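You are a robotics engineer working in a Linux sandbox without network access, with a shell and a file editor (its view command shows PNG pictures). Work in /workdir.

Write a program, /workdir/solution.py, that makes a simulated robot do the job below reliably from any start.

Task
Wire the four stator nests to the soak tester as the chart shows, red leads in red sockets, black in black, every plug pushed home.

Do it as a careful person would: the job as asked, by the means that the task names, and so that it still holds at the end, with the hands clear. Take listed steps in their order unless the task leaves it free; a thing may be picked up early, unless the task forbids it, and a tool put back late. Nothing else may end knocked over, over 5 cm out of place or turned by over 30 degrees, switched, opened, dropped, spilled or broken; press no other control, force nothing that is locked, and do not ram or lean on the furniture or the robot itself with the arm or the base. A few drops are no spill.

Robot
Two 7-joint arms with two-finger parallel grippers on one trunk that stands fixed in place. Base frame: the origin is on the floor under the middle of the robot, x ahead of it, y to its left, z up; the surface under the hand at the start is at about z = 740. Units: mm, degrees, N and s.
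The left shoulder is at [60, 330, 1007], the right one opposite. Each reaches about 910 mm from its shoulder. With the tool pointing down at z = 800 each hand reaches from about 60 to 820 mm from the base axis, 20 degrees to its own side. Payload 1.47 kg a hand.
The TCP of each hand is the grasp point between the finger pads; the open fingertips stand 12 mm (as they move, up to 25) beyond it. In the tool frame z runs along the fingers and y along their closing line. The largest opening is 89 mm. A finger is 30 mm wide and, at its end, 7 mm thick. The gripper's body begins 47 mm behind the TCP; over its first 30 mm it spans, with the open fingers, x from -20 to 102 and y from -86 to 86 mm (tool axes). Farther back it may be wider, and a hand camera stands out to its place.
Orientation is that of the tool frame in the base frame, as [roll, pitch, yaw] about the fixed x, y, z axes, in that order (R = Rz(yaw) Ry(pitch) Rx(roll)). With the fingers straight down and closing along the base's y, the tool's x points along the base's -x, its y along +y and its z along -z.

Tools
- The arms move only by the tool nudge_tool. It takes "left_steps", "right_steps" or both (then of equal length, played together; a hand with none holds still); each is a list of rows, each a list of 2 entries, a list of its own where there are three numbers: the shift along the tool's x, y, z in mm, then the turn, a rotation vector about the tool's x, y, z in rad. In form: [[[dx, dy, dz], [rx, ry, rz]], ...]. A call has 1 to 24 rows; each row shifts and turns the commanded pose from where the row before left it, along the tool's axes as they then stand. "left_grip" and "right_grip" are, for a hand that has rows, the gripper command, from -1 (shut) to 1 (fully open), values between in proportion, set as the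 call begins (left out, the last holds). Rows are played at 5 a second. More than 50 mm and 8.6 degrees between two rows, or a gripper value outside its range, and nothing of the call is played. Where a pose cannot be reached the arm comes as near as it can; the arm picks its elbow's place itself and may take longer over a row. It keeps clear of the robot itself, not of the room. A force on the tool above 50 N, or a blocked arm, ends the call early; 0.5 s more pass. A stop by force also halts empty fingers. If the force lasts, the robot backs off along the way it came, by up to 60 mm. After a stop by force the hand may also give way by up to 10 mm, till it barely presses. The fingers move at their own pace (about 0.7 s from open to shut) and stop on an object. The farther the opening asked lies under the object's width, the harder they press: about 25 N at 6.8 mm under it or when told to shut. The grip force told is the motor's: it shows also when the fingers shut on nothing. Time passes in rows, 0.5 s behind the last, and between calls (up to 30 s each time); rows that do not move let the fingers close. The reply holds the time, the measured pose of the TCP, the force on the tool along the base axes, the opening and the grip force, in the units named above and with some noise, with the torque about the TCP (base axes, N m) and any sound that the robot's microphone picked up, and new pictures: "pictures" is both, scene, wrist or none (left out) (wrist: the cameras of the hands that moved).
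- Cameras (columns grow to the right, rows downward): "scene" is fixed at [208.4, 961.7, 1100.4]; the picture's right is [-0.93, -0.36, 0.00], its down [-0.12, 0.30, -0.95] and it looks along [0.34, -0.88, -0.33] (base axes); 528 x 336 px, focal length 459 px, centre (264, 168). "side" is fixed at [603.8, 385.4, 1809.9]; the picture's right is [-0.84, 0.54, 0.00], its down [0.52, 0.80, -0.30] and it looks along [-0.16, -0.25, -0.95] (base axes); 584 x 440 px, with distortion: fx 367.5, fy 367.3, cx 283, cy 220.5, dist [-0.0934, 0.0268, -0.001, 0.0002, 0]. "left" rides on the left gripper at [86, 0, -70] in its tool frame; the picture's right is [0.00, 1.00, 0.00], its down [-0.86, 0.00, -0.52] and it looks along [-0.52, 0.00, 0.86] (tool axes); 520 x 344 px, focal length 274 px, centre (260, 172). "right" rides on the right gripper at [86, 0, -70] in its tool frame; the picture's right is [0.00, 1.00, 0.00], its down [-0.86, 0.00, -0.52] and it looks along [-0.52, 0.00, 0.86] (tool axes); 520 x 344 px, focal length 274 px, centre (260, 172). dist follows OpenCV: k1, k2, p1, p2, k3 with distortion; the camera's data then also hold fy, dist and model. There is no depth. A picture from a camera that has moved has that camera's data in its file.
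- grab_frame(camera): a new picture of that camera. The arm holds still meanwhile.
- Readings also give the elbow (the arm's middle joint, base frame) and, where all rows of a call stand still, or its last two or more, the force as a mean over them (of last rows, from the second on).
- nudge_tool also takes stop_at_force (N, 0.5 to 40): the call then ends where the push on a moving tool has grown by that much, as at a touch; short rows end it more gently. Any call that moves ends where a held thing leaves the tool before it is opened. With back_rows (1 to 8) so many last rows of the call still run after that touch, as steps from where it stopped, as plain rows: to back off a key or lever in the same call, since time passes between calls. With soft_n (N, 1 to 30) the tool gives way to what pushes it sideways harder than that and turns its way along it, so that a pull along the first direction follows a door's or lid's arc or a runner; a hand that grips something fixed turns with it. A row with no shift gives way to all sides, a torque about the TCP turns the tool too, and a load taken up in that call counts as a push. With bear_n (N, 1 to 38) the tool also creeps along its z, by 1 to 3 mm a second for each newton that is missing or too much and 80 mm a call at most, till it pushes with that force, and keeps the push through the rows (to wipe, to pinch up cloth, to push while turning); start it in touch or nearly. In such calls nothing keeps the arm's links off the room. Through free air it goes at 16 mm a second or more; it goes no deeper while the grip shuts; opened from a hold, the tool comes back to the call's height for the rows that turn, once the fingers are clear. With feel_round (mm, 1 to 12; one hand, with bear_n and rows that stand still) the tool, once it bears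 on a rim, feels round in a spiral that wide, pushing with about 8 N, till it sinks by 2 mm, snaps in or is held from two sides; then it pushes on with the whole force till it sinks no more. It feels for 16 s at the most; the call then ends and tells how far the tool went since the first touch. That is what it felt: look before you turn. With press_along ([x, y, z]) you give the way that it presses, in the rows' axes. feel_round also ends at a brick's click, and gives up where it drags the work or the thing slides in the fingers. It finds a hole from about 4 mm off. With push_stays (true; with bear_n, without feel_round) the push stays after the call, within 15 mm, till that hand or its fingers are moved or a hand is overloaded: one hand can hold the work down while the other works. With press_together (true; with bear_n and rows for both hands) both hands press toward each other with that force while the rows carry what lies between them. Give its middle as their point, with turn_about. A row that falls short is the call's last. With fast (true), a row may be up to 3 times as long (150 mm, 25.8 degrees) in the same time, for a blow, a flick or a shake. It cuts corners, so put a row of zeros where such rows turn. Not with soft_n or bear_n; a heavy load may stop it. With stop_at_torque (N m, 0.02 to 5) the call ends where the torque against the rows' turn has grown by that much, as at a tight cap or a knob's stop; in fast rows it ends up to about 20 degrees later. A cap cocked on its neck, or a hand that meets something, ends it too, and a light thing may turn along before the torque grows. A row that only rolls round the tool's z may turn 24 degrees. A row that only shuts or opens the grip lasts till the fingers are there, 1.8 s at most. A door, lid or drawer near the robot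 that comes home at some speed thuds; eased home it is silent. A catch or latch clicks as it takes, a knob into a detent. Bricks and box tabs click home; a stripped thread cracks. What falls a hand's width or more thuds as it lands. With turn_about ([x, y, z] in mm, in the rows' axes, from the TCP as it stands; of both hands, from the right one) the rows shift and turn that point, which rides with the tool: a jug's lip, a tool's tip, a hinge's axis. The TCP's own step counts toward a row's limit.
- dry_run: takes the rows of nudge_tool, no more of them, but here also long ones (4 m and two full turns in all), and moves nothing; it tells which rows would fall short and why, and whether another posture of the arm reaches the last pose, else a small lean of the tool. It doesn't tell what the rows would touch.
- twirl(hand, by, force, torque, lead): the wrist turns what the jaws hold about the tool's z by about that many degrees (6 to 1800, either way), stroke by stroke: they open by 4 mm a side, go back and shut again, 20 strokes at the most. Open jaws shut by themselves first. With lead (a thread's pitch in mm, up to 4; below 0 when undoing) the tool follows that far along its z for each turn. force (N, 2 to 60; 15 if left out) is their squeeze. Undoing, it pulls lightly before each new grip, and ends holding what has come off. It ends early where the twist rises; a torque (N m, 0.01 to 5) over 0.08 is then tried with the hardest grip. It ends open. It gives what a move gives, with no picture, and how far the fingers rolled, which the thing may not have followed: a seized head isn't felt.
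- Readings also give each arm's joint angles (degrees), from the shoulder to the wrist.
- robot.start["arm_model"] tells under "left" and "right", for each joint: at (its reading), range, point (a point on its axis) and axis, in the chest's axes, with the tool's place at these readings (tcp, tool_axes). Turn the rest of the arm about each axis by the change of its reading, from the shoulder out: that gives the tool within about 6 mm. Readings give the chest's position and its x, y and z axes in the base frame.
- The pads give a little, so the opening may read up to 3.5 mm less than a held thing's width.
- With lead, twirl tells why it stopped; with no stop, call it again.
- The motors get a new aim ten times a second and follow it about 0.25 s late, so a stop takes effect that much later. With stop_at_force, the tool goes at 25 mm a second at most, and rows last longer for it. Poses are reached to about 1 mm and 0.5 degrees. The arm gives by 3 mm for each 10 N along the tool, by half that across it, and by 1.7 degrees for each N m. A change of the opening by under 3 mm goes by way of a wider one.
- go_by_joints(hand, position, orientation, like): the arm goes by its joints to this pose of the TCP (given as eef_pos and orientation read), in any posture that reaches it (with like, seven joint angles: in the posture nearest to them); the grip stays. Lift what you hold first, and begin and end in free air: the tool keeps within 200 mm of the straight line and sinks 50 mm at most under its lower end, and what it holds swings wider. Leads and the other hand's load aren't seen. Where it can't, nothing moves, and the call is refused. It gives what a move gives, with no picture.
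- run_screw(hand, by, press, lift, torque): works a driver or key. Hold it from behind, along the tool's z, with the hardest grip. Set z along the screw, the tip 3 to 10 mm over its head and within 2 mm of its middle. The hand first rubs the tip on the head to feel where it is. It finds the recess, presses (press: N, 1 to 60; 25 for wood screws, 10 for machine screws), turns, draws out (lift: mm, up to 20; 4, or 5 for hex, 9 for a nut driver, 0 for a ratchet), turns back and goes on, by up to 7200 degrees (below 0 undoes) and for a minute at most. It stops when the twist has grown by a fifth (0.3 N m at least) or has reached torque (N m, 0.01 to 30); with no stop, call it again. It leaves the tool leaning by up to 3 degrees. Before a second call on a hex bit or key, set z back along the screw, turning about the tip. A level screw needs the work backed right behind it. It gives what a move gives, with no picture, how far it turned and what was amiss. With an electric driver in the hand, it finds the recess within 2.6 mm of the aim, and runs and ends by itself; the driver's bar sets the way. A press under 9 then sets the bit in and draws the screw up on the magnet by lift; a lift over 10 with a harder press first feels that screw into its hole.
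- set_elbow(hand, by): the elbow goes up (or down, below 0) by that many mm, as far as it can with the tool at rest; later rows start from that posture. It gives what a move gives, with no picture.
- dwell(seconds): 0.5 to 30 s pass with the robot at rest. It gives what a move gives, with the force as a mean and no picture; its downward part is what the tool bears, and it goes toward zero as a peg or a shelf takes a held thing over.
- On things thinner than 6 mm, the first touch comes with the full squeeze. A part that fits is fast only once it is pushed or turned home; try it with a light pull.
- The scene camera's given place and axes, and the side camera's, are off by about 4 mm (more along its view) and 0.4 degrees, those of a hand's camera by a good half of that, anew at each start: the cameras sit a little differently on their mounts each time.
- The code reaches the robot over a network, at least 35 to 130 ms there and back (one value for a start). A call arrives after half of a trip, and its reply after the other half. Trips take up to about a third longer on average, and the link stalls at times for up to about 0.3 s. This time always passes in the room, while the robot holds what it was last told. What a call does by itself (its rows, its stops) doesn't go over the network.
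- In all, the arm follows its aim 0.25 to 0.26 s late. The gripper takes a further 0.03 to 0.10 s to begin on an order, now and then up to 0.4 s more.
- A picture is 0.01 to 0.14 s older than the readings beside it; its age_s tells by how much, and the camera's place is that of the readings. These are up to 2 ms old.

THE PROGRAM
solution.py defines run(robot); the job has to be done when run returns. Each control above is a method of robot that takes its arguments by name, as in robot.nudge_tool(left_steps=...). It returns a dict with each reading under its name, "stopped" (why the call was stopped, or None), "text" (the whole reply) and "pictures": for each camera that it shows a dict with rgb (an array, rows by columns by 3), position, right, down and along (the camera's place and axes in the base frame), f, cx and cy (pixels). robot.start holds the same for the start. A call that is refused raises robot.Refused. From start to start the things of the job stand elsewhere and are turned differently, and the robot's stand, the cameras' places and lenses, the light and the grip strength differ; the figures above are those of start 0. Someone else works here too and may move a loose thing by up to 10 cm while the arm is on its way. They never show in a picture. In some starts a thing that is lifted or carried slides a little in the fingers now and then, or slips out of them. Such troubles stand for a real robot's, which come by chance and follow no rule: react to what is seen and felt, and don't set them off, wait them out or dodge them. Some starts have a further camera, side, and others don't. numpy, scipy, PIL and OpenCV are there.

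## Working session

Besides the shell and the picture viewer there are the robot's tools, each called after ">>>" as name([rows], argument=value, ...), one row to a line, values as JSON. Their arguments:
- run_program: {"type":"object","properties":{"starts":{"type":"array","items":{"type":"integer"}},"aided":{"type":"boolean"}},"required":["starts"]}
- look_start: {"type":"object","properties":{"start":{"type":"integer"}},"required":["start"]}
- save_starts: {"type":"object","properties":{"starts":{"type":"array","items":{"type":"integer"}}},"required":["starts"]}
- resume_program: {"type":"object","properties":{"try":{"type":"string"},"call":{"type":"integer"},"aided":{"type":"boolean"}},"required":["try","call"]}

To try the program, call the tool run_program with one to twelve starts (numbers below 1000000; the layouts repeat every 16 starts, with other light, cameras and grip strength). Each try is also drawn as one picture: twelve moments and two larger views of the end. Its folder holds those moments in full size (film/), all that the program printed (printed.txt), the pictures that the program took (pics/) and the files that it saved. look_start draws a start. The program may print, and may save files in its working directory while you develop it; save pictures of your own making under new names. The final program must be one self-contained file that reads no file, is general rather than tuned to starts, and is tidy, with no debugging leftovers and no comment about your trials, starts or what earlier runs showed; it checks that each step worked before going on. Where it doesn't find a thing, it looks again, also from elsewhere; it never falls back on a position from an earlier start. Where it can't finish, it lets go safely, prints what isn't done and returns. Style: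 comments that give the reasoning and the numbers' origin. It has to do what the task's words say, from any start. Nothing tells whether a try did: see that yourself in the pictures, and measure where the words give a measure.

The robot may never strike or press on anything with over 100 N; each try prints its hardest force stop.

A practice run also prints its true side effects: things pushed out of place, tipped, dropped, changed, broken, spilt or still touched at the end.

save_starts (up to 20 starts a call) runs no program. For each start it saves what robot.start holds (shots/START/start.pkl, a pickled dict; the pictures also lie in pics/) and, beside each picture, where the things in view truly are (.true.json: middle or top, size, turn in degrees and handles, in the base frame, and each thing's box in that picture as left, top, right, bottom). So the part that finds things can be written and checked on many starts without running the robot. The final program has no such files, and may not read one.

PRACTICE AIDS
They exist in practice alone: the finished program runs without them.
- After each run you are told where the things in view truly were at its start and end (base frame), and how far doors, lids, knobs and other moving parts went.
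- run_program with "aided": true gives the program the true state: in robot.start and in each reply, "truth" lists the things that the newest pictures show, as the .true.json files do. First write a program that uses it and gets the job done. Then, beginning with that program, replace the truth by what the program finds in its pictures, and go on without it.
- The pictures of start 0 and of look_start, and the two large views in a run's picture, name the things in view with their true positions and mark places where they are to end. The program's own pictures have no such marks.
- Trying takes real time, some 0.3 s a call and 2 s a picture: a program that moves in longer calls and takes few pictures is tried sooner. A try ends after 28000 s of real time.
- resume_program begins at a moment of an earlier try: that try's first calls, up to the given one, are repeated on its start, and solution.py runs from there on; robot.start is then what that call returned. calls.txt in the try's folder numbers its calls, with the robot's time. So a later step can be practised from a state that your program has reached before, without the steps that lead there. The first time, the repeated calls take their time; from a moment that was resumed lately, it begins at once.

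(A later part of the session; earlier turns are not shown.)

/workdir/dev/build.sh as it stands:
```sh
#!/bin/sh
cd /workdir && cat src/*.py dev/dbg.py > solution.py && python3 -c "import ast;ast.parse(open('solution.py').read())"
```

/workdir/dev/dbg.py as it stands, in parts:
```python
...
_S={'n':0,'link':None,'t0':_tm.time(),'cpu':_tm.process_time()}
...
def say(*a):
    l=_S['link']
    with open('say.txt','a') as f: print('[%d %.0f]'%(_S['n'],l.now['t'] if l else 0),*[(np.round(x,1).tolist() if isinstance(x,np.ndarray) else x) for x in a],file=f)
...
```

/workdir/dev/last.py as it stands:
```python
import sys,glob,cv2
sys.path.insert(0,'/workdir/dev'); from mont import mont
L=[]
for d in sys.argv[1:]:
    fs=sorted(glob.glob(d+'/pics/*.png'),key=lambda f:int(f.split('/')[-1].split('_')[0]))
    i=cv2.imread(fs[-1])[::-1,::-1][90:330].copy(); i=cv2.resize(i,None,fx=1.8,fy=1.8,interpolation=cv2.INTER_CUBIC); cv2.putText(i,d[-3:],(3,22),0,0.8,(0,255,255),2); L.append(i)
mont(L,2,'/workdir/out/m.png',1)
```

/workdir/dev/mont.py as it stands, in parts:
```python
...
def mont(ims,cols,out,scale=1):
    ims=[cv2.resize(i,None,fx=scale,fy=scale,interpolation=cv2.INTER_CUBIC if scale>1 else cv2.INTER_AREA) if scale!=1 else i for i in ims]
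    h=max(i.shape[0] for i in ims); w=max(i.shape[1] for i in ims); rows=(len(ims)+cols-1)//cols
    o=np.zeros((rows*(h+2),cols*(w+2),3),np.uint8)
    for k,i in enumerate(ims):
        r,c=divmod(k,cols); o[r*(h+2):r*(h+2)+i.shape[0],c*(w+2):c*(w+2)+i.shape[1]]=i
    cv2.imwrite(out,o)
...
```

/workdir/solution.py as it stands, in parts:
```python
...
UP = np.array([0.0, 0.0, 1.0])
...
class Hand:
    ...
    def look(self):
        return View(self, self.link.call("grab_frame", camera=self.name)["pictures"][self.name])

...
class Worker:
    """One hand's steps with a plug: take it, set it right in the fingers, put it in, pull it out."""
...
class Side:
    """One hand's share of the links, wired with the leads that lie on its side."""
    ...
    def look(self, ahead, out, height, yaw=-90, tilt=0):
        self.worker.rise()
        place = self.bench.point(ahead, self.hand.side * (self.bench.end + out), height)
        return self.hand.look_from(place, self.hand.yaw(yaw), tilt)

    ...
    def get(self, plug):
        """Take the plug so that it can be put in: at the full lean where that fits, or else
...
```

View /workdir/out/m.png

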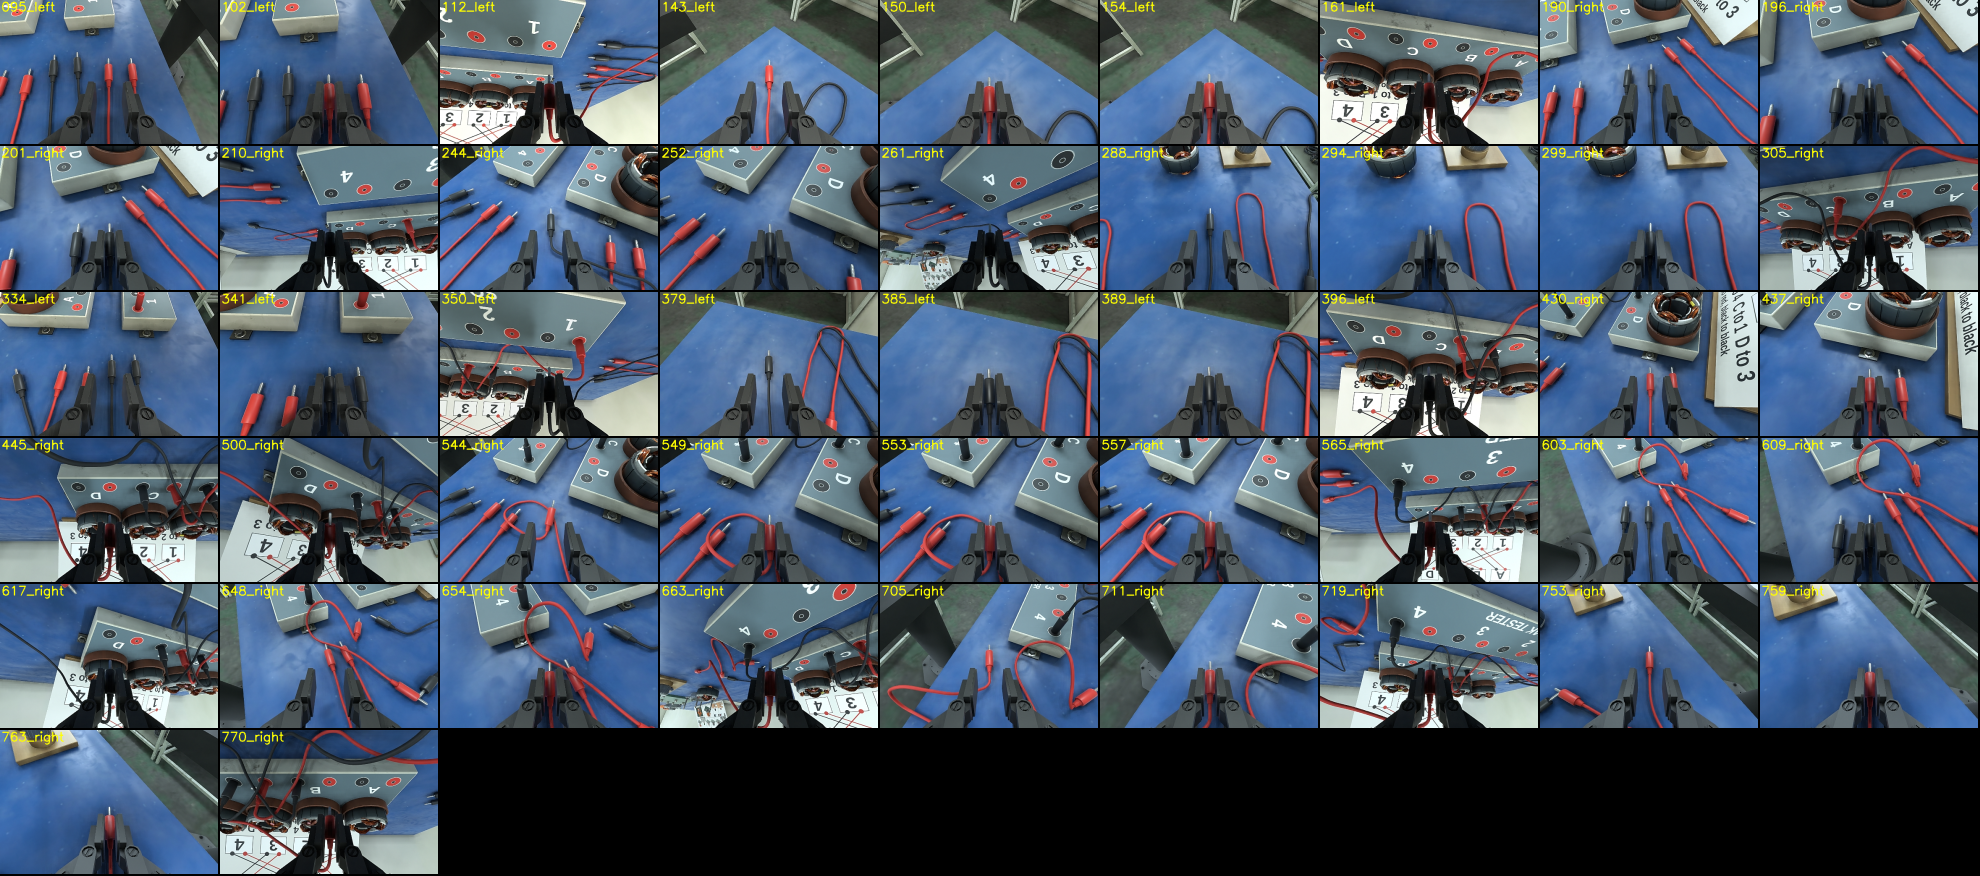

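```bash
cd /workdir && cat > dev/crop.py <<'E'
import sys,glob,cv2,numpy as np
sys.path.insert(0,'/workdir/dev'); from mont import mont
d=sys.argv[1]; L=[]
for n in sys.argv[3:]:
    f=glob.glob(f'runs/{d}/pics/{int(n):03d}_*.png')[0]; i=cv2.imread(f)[150:330,205:315]
    i=cv2.resize((255*(i/255)**0.6).astype(np.uint8),None,fx=2,fy=2,interpolation=cv2.INTER_CUBIC); cv2.putText(i,n,(3,20),0,0.7,(0,255,255),2); L.append(i)
mont(L,int(sys.argv[2]),'/workdir/out/m.png',1)
E
python3 dev/crop.py 031_start148 9 201 252 299 437 557 609 654 711 763 210 261 305 445 565 617 663 719 770; python3 - <<'E'
L=[l.split() for l in open('/workdir/runs/031_start148/calls.txt') if l[0].isdigit()]
import glob
P=sorted(int(f.split('/')[-1].split('_')[0]) for f in glob.glob('/workdir/runs/031_start148/pics/*.png'))[4:]
G=[i for i,l in enumerate(L) if l[3]=='grab_frame']; print(len(P),len(G))
for p in (210,261,445,500,565,617,663,719):
    k=P.index(p); print(p,L[G[k]][0],' '.join((l[3][0] if l[3][0]!='n' else '')+'%.1f'%(float(l[1])-float(a[1])) for a,l in zip(L[G[k]:G[k+1]],L[G[k]+1:G[k+1]]) if l[3]!='dry_run'))
E
```

```text
181 181
210 181 1.3 1.0 1.0 1.0 1.1 17.2 2.3 1.4 4.2 1.7 1.1 1.4 5.7 1.9
261 228 1.3 1.0 1.1 12.0 7.9 1.9 2.0 1.0 1.1 1.8 1.9 1.4 4.5 3.3
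445 401 1.2 1.2 17.6 4.4 1.8 1.7 1.2 1.0 1.0 1.1 1.8 1.9 1.5 4.5 3.8
500 454 1.3 1.0 8.0 17.3 16.9 2.2 1.6 2.0 2.1 2.2 1.3 5.0 1.2 1.1 1.5 5.3 g2.6 1.0
565 516 1.3 1.0 1.0 16.5 5.2 17.2 2.2 1.5 2.0 2.1 2.2 1.2 4.2 1.3 1.0 1.4 5.4 1.9
617 566 1.3 1.0 17.2 2.3 1.4 5.6 0.8 1.7 1.0 1.4 5.9 g2.6 1.1
663 610 1.7 1.8 1.0 1.1 1.1 1.0 2.2 1.1 17.2 2.2 1.5 3.7 1.6 1.0 1.4 5.6 3.8
719 665 1.6 1.6 1.1 1.0 1.0 2.3 1.0 1.1 1.0 1.1 13.2 6.6 1.8 2.1 1.0 1.1 1.0 1.9 1.6 1.4 4.6 4.5
```

View /workdir/out/m.png

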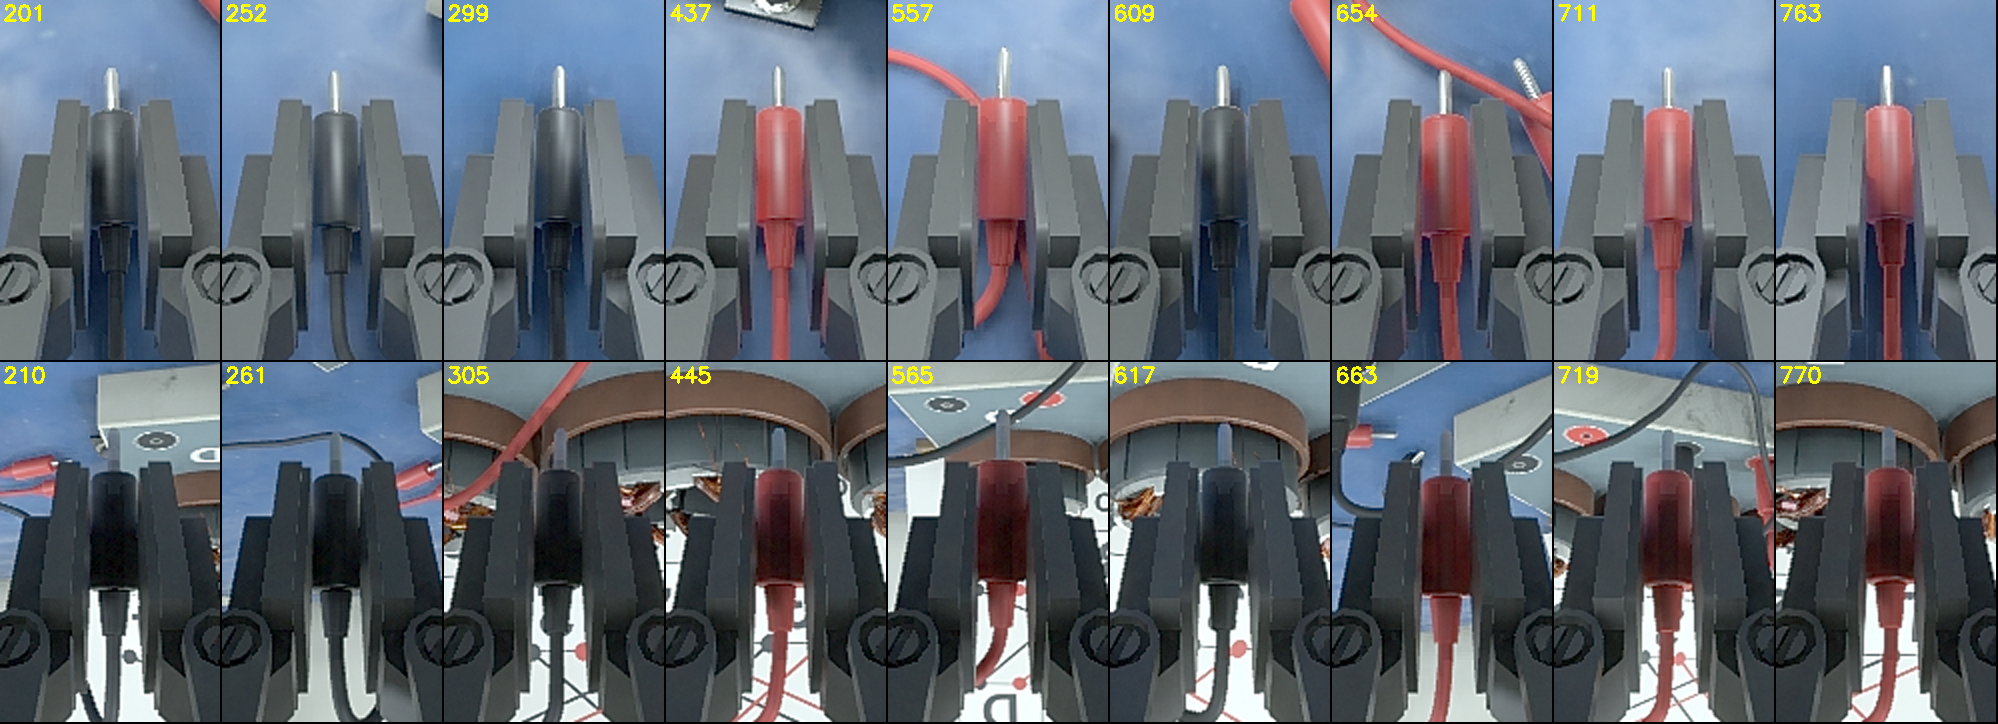

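```bash
cd /workdir && cp solution.py old/solution_v9_final.py && df -h /workdir | tail -1
```

```text
/dev/vda        252G  7.6G   74G  10% /
```

>>> run_program(starts=[152,155,157,153])

```text
start 152: the program ran to its end; ended at 1277 s after 747 calls; force stops 0; side effects: none; picture: runs/032_start152/film.png
truly, at the start (base frame, mm): red lead middle [455.0, 476.0, 743.0]; red plug middle [396.0, 384.0, 746.0], turned -18.0 degrees; red plug middle [430.0, 369.0, 746.0], turned 92.0 degrees; black lead middle [435.0, -245.0, 743.0]; black plug middle [419.0, -137.0, 746.0], turned -8.0 degrees; black plug middle [457.0, -138.0, 746.0], turned -174.0 degrees; red lead middle [571.0, -289.0, 744.0]; red plug middle [513.0, -197.0, 746.0], turned -156.0 degrees; red plug middle [548.0, -182.0, 746.0], turned -161.0 degrees; black lead middle [547.0, 486.0, 744.0]; black plug middle [515.0, 377.0, 746.0], turned 170.0 degrees; black plug middle [553.0, 382.0, 746.0], turned 174.0 degrees; red lead middle [592.0, 510.0, 743.0]; red plug middle [596.0, 402.0, 746.0], turned 10.0 degrees; red plug middle [634.0, 408.0, 746.0], turned 13.0 degrees; black lead middle [622.0, -286.0, 743.0]
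truly, at the end (base frame, mm): red lead middle [567.0, 192.0, 791.0]; red plug middle [617.0, 97.0, 782.0], turned 155.0 degrees; red plug middle [504.0, 293.0, 782.0], turned -164.0 degrees; black lead middle [574.0, -3.0, 796.0]; black plug middle [504.0, 49.0, 782.0], turned -111.0 degrees; black plug middle [617.0, -49.0, 782.0], turned -151.0 degrees; red lead middle [608.0, 79.0, 832.0]; red plug middle [504.0, 97.0, 782.0], turned -37.0 degrees; red plug middle [617.0, -1.0, 782.0], turned 16.0 degrees; black lead middle [608.0, 166.0, 830.0]; black plug middle [617.0, 245.0, 782.0], turned 159.0 degrees; black plug middle [504.0, 147.0, 782.0], turned -124.0 degrees; red lead middle [583.0, 209.0, 806.0]; red plug middle [504.0, 195.0, 782.0], turned 135.0 degrees; red plug middle [617.0, 293.0, 782.0], turned 172.0 degrees; black lead middle [597.0, 26.0, 807.0]
the chart says A to 2, B to 4, C to 1, D to 3
left hand: the lead's other plug is not seen within reach
all eight leads are wired

start 155: the program ran to its end; ended at 1289 s after 760 calls; force stops 0; side effects: none; picture: runs/032_start155/film.png
truly, at the start (base frame, mm): red lead middle [449.0, 485.0, 743.0]; red plug middle [459.0, 376.0, 746.0], turned 21.0 degrees; red plug middle [496.0, 386.0, 746.0], turned 131.0 degrees; black lead middle [493.0, -303.0, 744.0]; black plug middle [468.0, -196.0, 746.0], turned -174.0 degrees; black plug middle [506.0, -195.0, 746.0], turned 180.0 degrees; red lead middle [549.0, -289.0, 743.0]; red plug middle [564.0, -182.0, 746.0], turned 179.0 degrees; red plug middle [600.0, -192.0, 746.0], turned -62.0 degrees; black lead middle [595.0, 440.0, 743.0]; black plug middle [563.0, 335.0, 746.0], turned 166.0 degrees; black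 plug middle [601.0, 331.0, 746.0], turned 3.0 degrees; red lead middle [682.0, 455.0, 743.0]; red plug middle [645.0, 352.0, 746.0], turned -5.0 degrees; red plug middle [682.0, 346.0, 746.0], turned 106.0 degrees; black lead middle [657.0, -310.0, 743.0]
truly, at the end (base frame, mm): red lead middle [643.0, 169.0, 810.0]; red plug middle [554.0, 145.0, 782.0], turned 139.0 degrees; red plug middle [667.0, 243.0, 782.0], turned 166.0 degrees; black lead middle [657.0, -16.0, 831.0]; black plug middle [667.0, -99.0, 782.0], turned -147.0 degrees; black plug middle [554.0, -1.0, 782.0], turned 159.0 degrees; red lead middle [651.0, 25.0, 833.0]; red plug middle [554.0, -51.0, 782.0], turned 177.0 degrees; red plug middle [667.0, 145.0, 782.0], turned 109.0 degrees; black lead middle [623.0, 99.0, 794.0]; black plug middle [667.0, -1.0, 782.0], turned 151.0 degrees; black plug middle [554.0, 195.0, 782.0], turned -157.0 degrees; red lead middle [650.0, 167.0, 809.0]; red plug middle [554.0, 243.0, 782.0], turned -160.0 degrees; red plug middle [667.0, 47.0, 782.0], turned -119.0 degrees; black lead middle [652.0, -21.0, 808.0]
the chart says A to 2, B to 4, C to 1, D to 3
left hand: the plug cannot be gripped anew there
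all eight leads are wired

start 157: the program ran to its end; ended at 1263 s after 741 calls; force stops 0; side effects: none; picture: runs/032_start157/film.png
truly, at the start (base frame, mm): red lead middle [486.0, 470.0, 743.0]; red plug middle [462.0, 363.0, 746.0], turned 2.0 degrees; red plug middle [500.0, 361.0, 746.0], turned 112.0 degrees; black lead middle [529.0, -334.0, 744.0]; black plug middle [460.0, -246.0, 746.0], turned 26.0 degrees; black plug middle [495.0, -231.0, 746.0], turned 29.0 degrees; red lead middle [562.0, -337.0, 744.0]; red plug middle [568.0, -227.0, 746.0], turned 170.0 degrees; red plug middle [604.0, -237.0, 746.0], turned 169.0 degrees; black lead middle [588.0, 466.0, 743.0]; black plug middle [575.0, 357.0, 746.0], turned 176.0 degrees; black plug middle [613.0, 359.0, 746.0], turned 13.0 degrees; red lead middle [672.0, 463.0, 743.0]; red plug middle [658.0, 355.0, 746.0], turned 8.0 degrees; red plug middle [696.0, 356.0, 746.0], turned 118.0 degrees; black lead middle [629.0, -279.0, 743.0]
truly, at the end (base frame, mm): red lead middle [636.0, 178.0, 813.0]; red plug middle [554.0, 145.0, 782.0], turned 139.0 degrees; red plug middle [667.0, 243.0, 782.0], turned 163.0 degrees; black lead middle [655.0, -27.0, 844.0]; black plug middle [554.0, -1.0, 782.0], turned -109.0 degrees; black plug middle [667.0, -99.0, 782.0], turned -170.0 degrees; red lead middle [650.0, 37.0, 835.0]; red plug middle [554.0, -51.0, 782.0], turned -179.0 degrees; red plug middle [667.0, 145.0, 782.0], turned -12.0 degrees; black lead middle [622.0, 98.0, 795.0]; black plug middle [667.0, -1.0, 782.0], turned 164.0 degrees; black plug middle [554.0, 195.0, 782.0], turned -148.0 degrees; red lead middle [650.0, 170.0, 812.0]; red plug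 middle [554.0, 243.0, 782.0], turned -145.0 degrees; red plug middle [667.0, 47.0, 782.0], turned -109.0 degrees; black lead middle [628.0, -4.0, 800.0]
the chart says A to 2, B to 4, C to 1, D to 3
all eight leads are wired

start 153: the program ran to its end; ended at 1508 s after 877 calls; force stops 0; side effects: none; picture: runs/032_start153/film.png
truly, at the start (base frame, mm): red lead middle [382.0, 462.0, 743.0]; red plug middle [385.0, 352.0, 746.0], turned 17.0 degrees; red plug middle [422.0, 360.0, 746.0], turned 127.0 degrees; black lead middle [410.0, -320.0, 743.0]; black plug middle [371.0, -218.0, 746.0], turned 5.0 degrees; black plug middle [408.0, -211.0, 746.0], turned -161.0 degrees; red lead middle [498.0, -346.0, 743.0]; red plug middle [463.0, -243.0, 746.0], turned -164.0 degrees; red plug middle [501.0, -237.0, 746.0], turned -137.0 degrees; black lead middle [487.0, 492.0, 743.0]; black plug middle [472.0, 384.0, 746.0], turned 174.0 degrees; black plug middle [510.0, 385.0, 746.0], turned 149.0 degrees; red lead middle [508.0, 417.0, 746.0]; red plug middle [541.0, 316.0, 746.0], turned 38.0 degrees; red plug middle [575.0, 332.0, 746.0], turned -160.0 degrees; black lead middle [594.0, -337.0, 743.0]
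truly, at the end (base frame, mm): red lead middle [513.0, 139.0, 789.0]; red plug middle [567.0, 47.0, 782.0], turned 174.0 degrees; red plug middle [454.0, 243.0, 782.0], turned -166.0 degrees; black lead middle [532.0, -14.0, 807.0]; black plug middle [454.0, -1.0, 782.0], turned -109.0 degrees; black plug middle [567.0, -99.0, 782.0], turned -161.0 degrees; red lead middle [520.0, 50.0, 797.0]; red plug middle [567.0, 145.0, 782.0], turned -137.0 degrees; red plug middle [454.0, -51.0, 782.0], turned 177.0 degrees; black lead middle [556.0, 123.0, 832.0]; black plug middle [454.0, 97.0, 782.0], turned 126.0 degrees; black plug middle [567.0, 195.0, 782.0], turned 169.0 degrees; red lead middle [529.0, 157.0, 800.0]; red plug middle [454.0, 145.0, 782.0], turned 123.0 degrees; red plug middle [567.0, 243.0, 782.0], turned 167.0 degrees; black lead middle [552.0, -15.0, 810.0]
the chart says A to 2, B to 4, C to 1, D to 3
left hand: the lead's other plug is not seen within reach
left hand: the lead's other plug is not seen within reach
left hand: the lead's other plug is not seen within reach
all eight leads are wired
```

```bash
cd /workdir; python3 dev/last.py runs/032_*
```

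```text
(no output)
```

View /workdir/out/m.png

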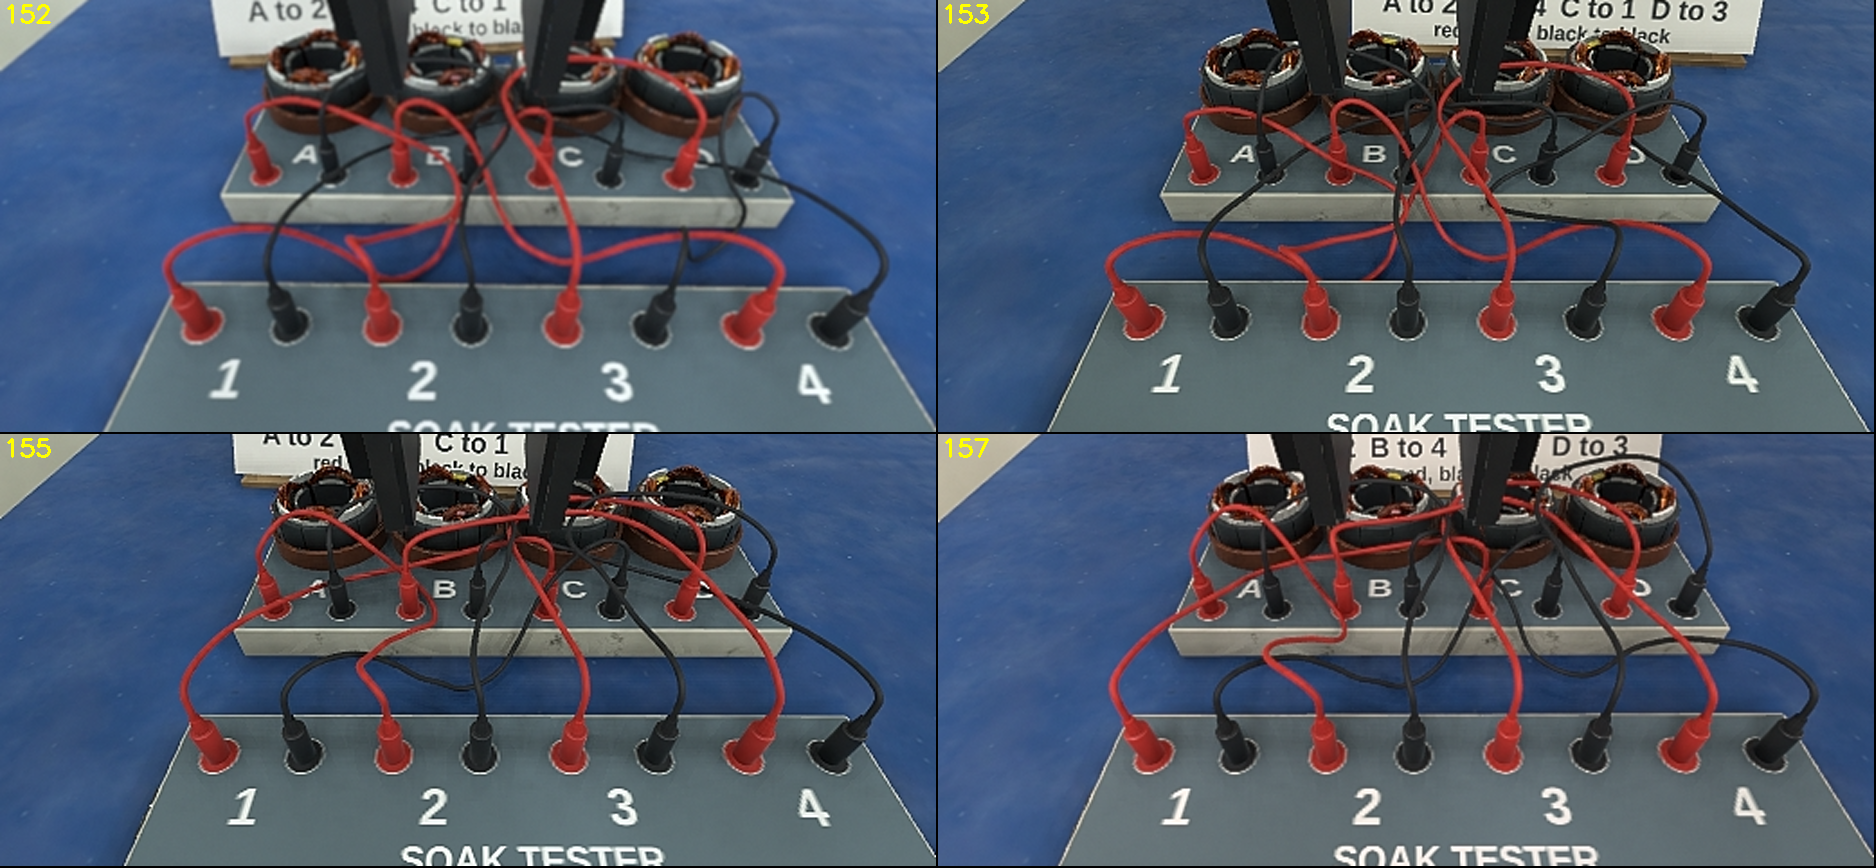

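View /workdir/runs/031_start156/film.png

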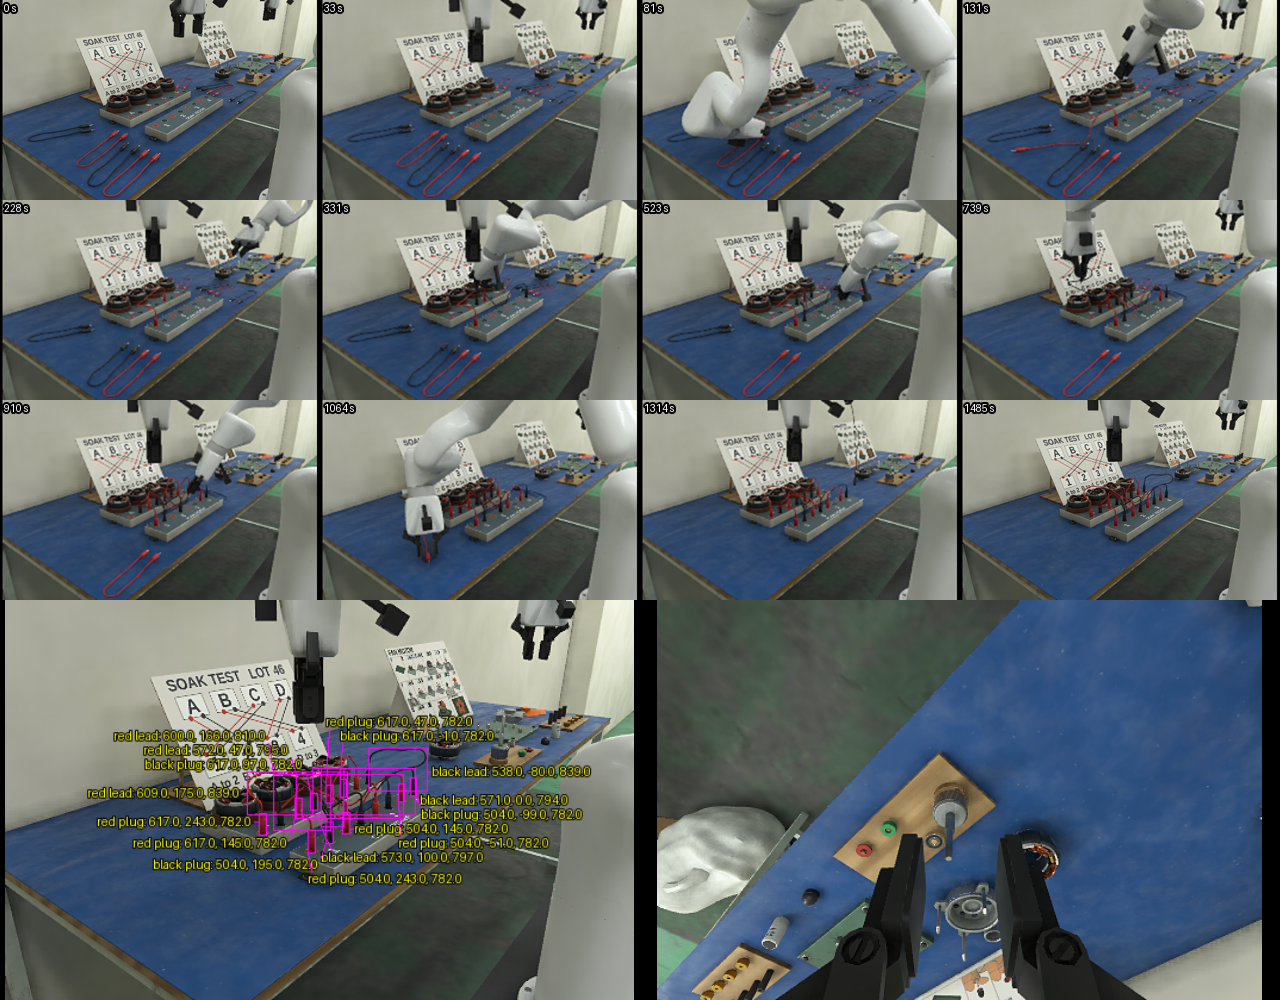

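```bash
cd /workdir && sh dev/build.sh && cat >> solution.py <<'E'

_push=Worker.push
def _p(self,force,rows=3,**k):
    h=self.hand
    if force<10:
        v=h.look(); p,a=h.pose
        T=[t['centre'] for t in h.link.now.get('truth') or [] if t['name'].endswith(' plug') and np.linalg.norm(np.array(t['centre'])-self.hole-28*UP)<15]
        say('pre',v.n,'grip',h.link.now[h.name+'_grip_force'],'tip',p+a@self.hold.tip-self.hole,'hold',self.hold.tip,'true',[(np.array(t)-self.hole).round(1).tolist() for t in T],'hole',self.hole)
    _push(self,force,rows,**k)
    if force<10: say('look',h.look().n)
Worker.push=_p
_tt=Side.take_turn
def _turn(self):
    if self.hand.name=='right' and len(self.to_do)>1 and self.steps_left>20:
        say('errs',np.array([h.camera_error[:3] for h in _S['hands'].values()]),np.degrees([h.camera_error[3:] for h in _S['hands'].values()])); _tt(self)
Side.take_turn=_turn
E
```

```text
(no output)
```

>>> run_program(starts=[148,158], aided=true)

```text
start 148: the program ran to its end; ended at 538 s after 344 calls; force stops 0; side effects: none; picture: runs/033_start148/film.png
truly, at the start (base frame, mm): red lead middle [454.0, 484.0, 743.0]; red plug middle [424.0, 378.0, 746.0], turned -1.0 degrees; red plug middle [462.0, 375.0, 746.0], turned 109.0 degrees; black lead middle [381.0, -312.0, 742.0]; black plug middle [418.0, -208.0, 746.0], turned 151.0 degrees; black plug middle [451.0, -227.0, 746.0], turned 151.0 degrees; red lead middle [498.0, -319.0, 743.0]; red plug middle [495.0, -210.0, 746.0], turned 178.0 degrees; red plug middle [533.0, -216.0, 746.0], turned -154.0 degrees; black lead middle [525.0, 464.0, 743.0]; black plug middle [510.0, 355.0, 746.0], turned 175.0 degrees; black plug middle [548.0, 357.0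, 746.0], turned 12.0 degrees; red lead middle [611.0, 487.0, 745.0]; red plug middle [585.0, 380.0, 746.0], turned 179.0 degrees; red plug middle [623.0, 379.0, 746.0], turned 177.0 degrees; black lead middle [593.0, -316.0, 743.0]
truly, at the end (base frame, mm): red lead middle [454.0, 484.0, 743.0]; red plug middle [424.0, 378.0, 746.0], turned -1.0 degrees; red plug middle [462.0, 375.0, 746.0], turned 109.0 degrees; black lead middle [381.0, -312.0, 742.0]; black plug middle [418.0, -208.0, 746.0], turned 151.0 degrees; black plug middle [451.0, -227.0, 746.0], turned 151.0 degrees; red lead middle [586.0, 31.0, 823.0]; red plug middle [617.0, 145.0, 782.0], turned -155.0 degrees; red plug middle [504.0, -51.0, 782.0], turned 167.0 degrees; black lead middle [525.0, 464.0, 743.0]; black plug middle [510.0, 355.0, 746.0], turned 175.0 degrees; black plug middle [548.0, 357.0, 746.0], turned 12.0 degrees; red lead middle [611.0, 487.0, 745.0]; red plug middle [585.0, 380.0, 746.0], turned 179.0 degrees; red plug middle [623.0, 379.0, 746.0], turned 177.0 degrees; black lead middle [575.0, -4.0, 796.0]
the chart says A to 2, B to 4, C to 1, D to 3
not done: red A to red 2, red 1 to red C, black A to black 2, black 1 to black C, black D to black 3
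TRUTH  -- -- r0 -- -- -- -- -- | -- -- -- -- -- -- r0 -- |
real 1121 s, cpu 16

start 158: the program ran to its end; ended at 481 s after 330 calls; force stops 0; side effects: none; picture: runs/033_start158/film.png
truly, at the start (base frame, mm): red lead middle [434.0, 408.0, 744.0]; red plug middle [399.0, 305.0, 746.0], turned 171.0 degrees; red plug middle [434.0, 299.0, 746.0], turned 175.0 degrees; black lead middle [463.0, -351.0, 743.0]; black plug middle [403.0, -261.0, 746.0], turned 24.0 degrees; black plug middle [436.0, -243.0, 746.0], turned 24.0 degrees; red lead middle [504.0, -398.0, 743.0]; red plug middle [480.0, -284.0, 746.0], turned 171.0 degrees; red plug middle [537.0, -298.0, 746.0], turned -5.0 degrees; black lead middle [479.0, 369.0, 743.0]; black plug middle [522.0, 268.0, 746.0], turned -160.0 degrees; black plug middle [553.0, 290.0, 746.0], turned 45.0 degrees; red lead middle [628.0, 387.0, 743.0]; red plug middle [614.0, 279.0, 746.0], turned 8.0 degrees; red plug middle [652.0, 280.0, 746.0], turned 118.0 degrees; black lead middle [608.0, -395.0, 743.0]
truly, at the end (base frame, mm): red lead middle [434.0, 408.0, 744.0]; red plug middle [399.0, 305.0, 746.0], turned 171.0 degrees; red plug middle [434.0, 299.0, 746.0], turned 175.0 degrees; black lead middle [497.0, -324.0, 743.0]; black plug middle [405.0, -262.0, 746.0], turned 35.0 degrees; black plug middle [431.0, -241.0, 746.0], turned 28.0 degrees; red lead middle [571.0, -2.0, 798.0]; red plug middle [617.0, 95.0, 782.0], turned -159.0 degrees; red plug middle [504.0, -101.0, 782.0], turned 169.0 degrees; black lead middle [479.0, 369.0, 743.0]; black plug middle [522.0, 268.0, 746.0], turned -160.0 degrees; black plug middle [553.0, 290.0, 746.0], turned 45.0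 degrees; red lead middle [628.0, 387.0, 743.0]; red plug middle [614.0, 279.0, 746.0], turned 8.0 degrees; red plug middle [652.0, 280.0, 746.0], turned 118.0 degrees; black lead middle [602.0, -74.0, 815.0]
the chart says A to 2, B to 4, C to 1, D to 3
not done: red A to red 2, red 1 to red C, black A to black 2, black 1 to black C, black D to black 3
TRUTH  -- -- r0 -- -- -- -- -- | -- -- -- -- -- -- r0 -- |
real 1037 s, cpu 16
```

```bash
cd /workdir && cp old/solution_v9_final.py solution.py; for r in 148 158; do grep -E 'pre|push|slip|errs|TROUBLE|again|CARRY|touch|wipe' runs/033_start$r/say.txt | cut -c1-190; echo; done
```

```text
[73 70] errs [[-2.9, -0.4, -0.6], [3.5, -0.8, -5.6]] [[-0.3, 0.2, 0.1], [0.0, -0.1, 0.1]]
[88 90] touch -0.2
[91 92] slip -1.2 0 12.5
[97 99] CARRY black 4 psi 160.0 0
[102 106] pre 102 grip 28.5 tip [0.3, 0.4, 1.3] hold [5.3, 0.0, 50.0] true [] hole [503.1, -99.0, 770.2]
[103 118] push 6 [3.4, 11.3] False
[105 125] push 18 [3.0, 15.0] True
[106 126] push 18 [3.1, 15.1] True
[112 134] push 18 [4.8, 12.2] True
[112 134] again 0.2 2.8 12.1
[131 163] touch 0.1
[134 165] slip -2.3 0 12.3
[138 168] slip 0.2 0 12.3
[140 169] CARRY black B psi 160.0 4
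[147 185] pre 147 grip 27.6 tip [0.5, 0.4, 0.8] hold [6.7, 0.0, 50.9] true [] hole [616.7, 96.8, 770.2]
[148 198] push 6 [2.1, 11.2] False
[150 205] push 18 [3.3, 15.7] True
[151 207] push 18 [4.8, 15.9] True
[157 215] push 18 [6.3, 12.5] True
[157 215] again 0.3 3.2 12.4
[164 227] errs [[-2.9, -0.4, -0.6], [3.5, -0.8, -5.6]] [[-0.3, 0.2, 0.1], [0.0, -0.1, 0.1]]
[176 242] touch -0.3
[179 244] slip -0.3 -2 12.4
[185 252] CARRY red D psi -180.0 0
[192 261] pre 192 grip 28.0 tip [-0.1, 0.3, 0.8] hold [5.0, 0.0, 50.1] true [] hole [616.4, -51.3, 770.2]
[193 274] push 6 [1.3, 10.6] False
[195 282] push 18 [1.9, 15.7] True
[196 284] push 18 [3.6, 16.3] True
[201 291] push 18 [5.6, 12.8] True
[201 291] again -0.1 3.0 12.5
[219 319] touch 0.0
[222 322] slip -2.7 0 12.4
[226 325] slip 0.7 0 11.8
[228 326] CARRY red 3 psi -150.0 4
[238 347] pre 238 grip 27.8 tip [0.6, -0.7, 0.3] hold [6.2, -0.0, 51.5] true [] hole [503.5, 47.0, 770.2]
[239 365] push 6 [0.9, 12.5] False
[241 369] push 18 [0.9, 16.3] True
[242 371] push 18 [2.7, 16.9] True
[249 383] errs [[-2.9, -0.4, -0.6], [3.5, -0.8, -5.6]] [[-0.3, 0.2, 0.1], [0.0, -0.1, 0.1]]
[262 398] touch -0.1
[265 400] slip 0.9 0 12.6
[271 408] CARRY red 4 psi 160.0 0
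[276 414] pre 276 grip 28.1 tip [0.3, 0.3, 1.2] hold [7.3, -0.0, 51.4] true [[-0.2, 0.0, 27.8]] hole [503.2, -51.0, 770.2]
[277 418] push 6 [1.1, 8.9] False
[279 427] push 18 [3.2, 15.3] True
[280 429] push 18 [3.8, 15.4] True
[299 458] touch -0.1
[302 460] slip 2.5 0 12.4
[306 463] slip -0.7 0 12.2
[308 464] CARRY red B psi 160.0 4
[315 482] pre 315 grip 27.9 tip [-0.4, -0.3, 1.5] hold [6.1, -0.0, 50.0] true [[-0.9, 0.2, 27.8]] hole [616.9, 144.8, 770.2]
[316 493] push 6 [0.2, 11.1] False
[318 505] push 18 [2.2, 15.6] True
[319 506] push 18 [2.8, 15.6] True
[325 515] push 18 [4.8, 12.1] True
[325 515] again 0.2 3.4 12.3

[73 62] errs [[1.1, -0.3, -1.9], [1.1, -0.7, -4.6]] [[-0.1, 0.1, -0.0], [-0.3, -0.2, -0.1]]
[86 78] touch 0.0
[89 80] slip -2.6 2 12.1
[93 83] slip 0.7 0 12.5
[99 90] CARRY black 4 psi 160.0 0
[107 100] pre 107 grip 28.0 tip [-0.3, -0.0, 1.0] hold [6.3, 0.0, 51.7] true [] hole [503.6, -149.0, 770.1]
[108 111] push 6 [1.1, 11.3] False
[110 116] push 18 [3.9, 15.4] True
[111 118] push 18 [4.9, 15.5] True
[129 144] touch -0.1
[132 146] slip 0.6 0 12.5
[134 147] CARRY black B psi 160.0 4
[140 161] pre 140 grip 27.6 tip [-0.3, -0.3, 1.4] hold [6.3, 0.0, 51.4] true [] hole [616.7, 46.9, 770.1]
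[141 172] push 6 [1.5, 11.1] False
[143 181] push 18 [3.0, 15.8] True
[144 183] push 18 [4.0, 15.7] True
[151 194] errs [[1.1, -0.3, -1.9], [1.1, -0.7, -4.6]] [[-0.1, 0.1, -0.0], [-0.3, -0.2, -0.1]]
[164 209] touch -0.4
[167 211] slip 3.2 0 12.2
[171 214] slip 1.4 0 12.4
[177 221] CARRY red 4 psi 160.0 0
[182 227] pre 182 grip 28.1 tip [-0.1, -0.2, 1.1] hold [6.3, 0.0, 52.3] true [[-0.6, 0.1, 27.9]] hole [503.6, -101.1, 770.1]
[183 239] push 6 [0.8, 11.4] False
[185 244] push 18 [2.8, 15.7] True
[186 246] push 18 [3.6, 15.9] True
[203 272] touch 3.1
[206 273] slip -0.2 -1 12.5
[208 274] CARRY red B psi 160.0 4
[218 292] pre 218 grip 27.2 tip [0.3, -0.5, 1.4] hold [2.0, -0.0, 52.8] true [[0.2, -0.8, 27.9]] hole [616.8, 94.8, 770.1]
[219 310] push 6 [1.9, 12.6] False
[221 314] push 18 [2.1, 16.7] True
[222 316] push 18 [2.2, 16.8] True
[228 323] push 18 [3.1, 12.4] True
[228 323] again -0.1 4.0 12.1
[235 334] errs [[1.1, -0.3, -1.9], [1.1, -0.7, -4.6]] [[-0.1, 0.1, -0.0], [-0.3, -0.2, -0.1]]
[251 352] touch -0.2
[254 354] slip 0.8 -1 12.0
[260 361] CARRY red D psi 160.0 0
[266 369] pre 266 grip 28.6 tip [0.2, -0.6, 0.5] hold [5.9, 0.0, 51.6] true [] hole [616.6, -101.1, 770.1]
[267 380] push 6 [0.8, 10.9] False
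[269 386] push 18 [1.8, 15.4] True
[270 388] push 18 [3.1, 15.6] True
[289 415] touch -0.2
[292 417] slip -1.2 0 12.4
[294 418] CARRY red 3 psi -160.0 4
[301 434] pre 301 grip 27.5 tip [-0.0, -0.0, 1.7] hold [5.2, -0.0, 50.0] true [] hole [503.7, -3.1, 770.1]
[302 445] push 6 [1.3, 11.1] False
[304 451] push 18 [1.9, 15.4] True
[305 453] push 18 [2.5, 15.5] True
[311 460] push 18 [4.5, 11.4] True
[311 460] again 0.0 3.6 12.3
```

```bash
cd /workdir && md5sum solution.py runs/031_start145/solution.py runs/032_start153/solution.py; grep -c -E 'say\(|pickle|truth|open\(' solution.py; tail -9 solution.py; cat runs/03[12]_*/printed.txt | cut -c1-100 | sort | uniq -c | sort -rn
```

```text
36eb0035e73920f8eacfaa7e92fcf143  solution.py
36eb0035e73920f8eacfaa7e92fcf143  runs/031_start145/solution.py
36eb0035e73920f8eacfaa7e92fcf143  runs/032_start153/solution.py
0


def run(robot):
    link = Link(robot)
    hands = [Hand(link, "left"), Hand(link, "right")]
    if not attempt(lambda: wire_all(hands)):
        print("the wiring is not done")
        for hand in hands:
            attempt(hand.park)
     10 the chart says A to 2, B to 4, C to 1, D to 3
     10 all eight leads are wired
      7 right hand: the plug sits askew in the fingers
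      4 left hand: the lead's other plug is not seen within reach
      2 the left hand fell short of its aim
      2 right hand: the lead's other plug is not seen within reach
      2 right hand: the fingers do not close well on the plug
      2 left hand: there is no clear way down
      1 the right hand was stopped: stopped in row 3 (right hand): the force on the tool changed by as much 
      1 the right hand was stopped: stopped in row 2 (right hand): the force on the tool changed by as much 
      1 the right hand was stopped: stopped in row 1 (right hand): the force on the tool changed by as much 
      1 right hand: there is no clear way down
      1 left hand: the plug sits askew in the fingers
      1 left hand: the plug cannot be gripped anew there
      1 left hand: the left hand was stopped: stopped in row 3 (left hand): the held thing left the tool; th
      1 left hand: the fingers do not close well on the plug
```

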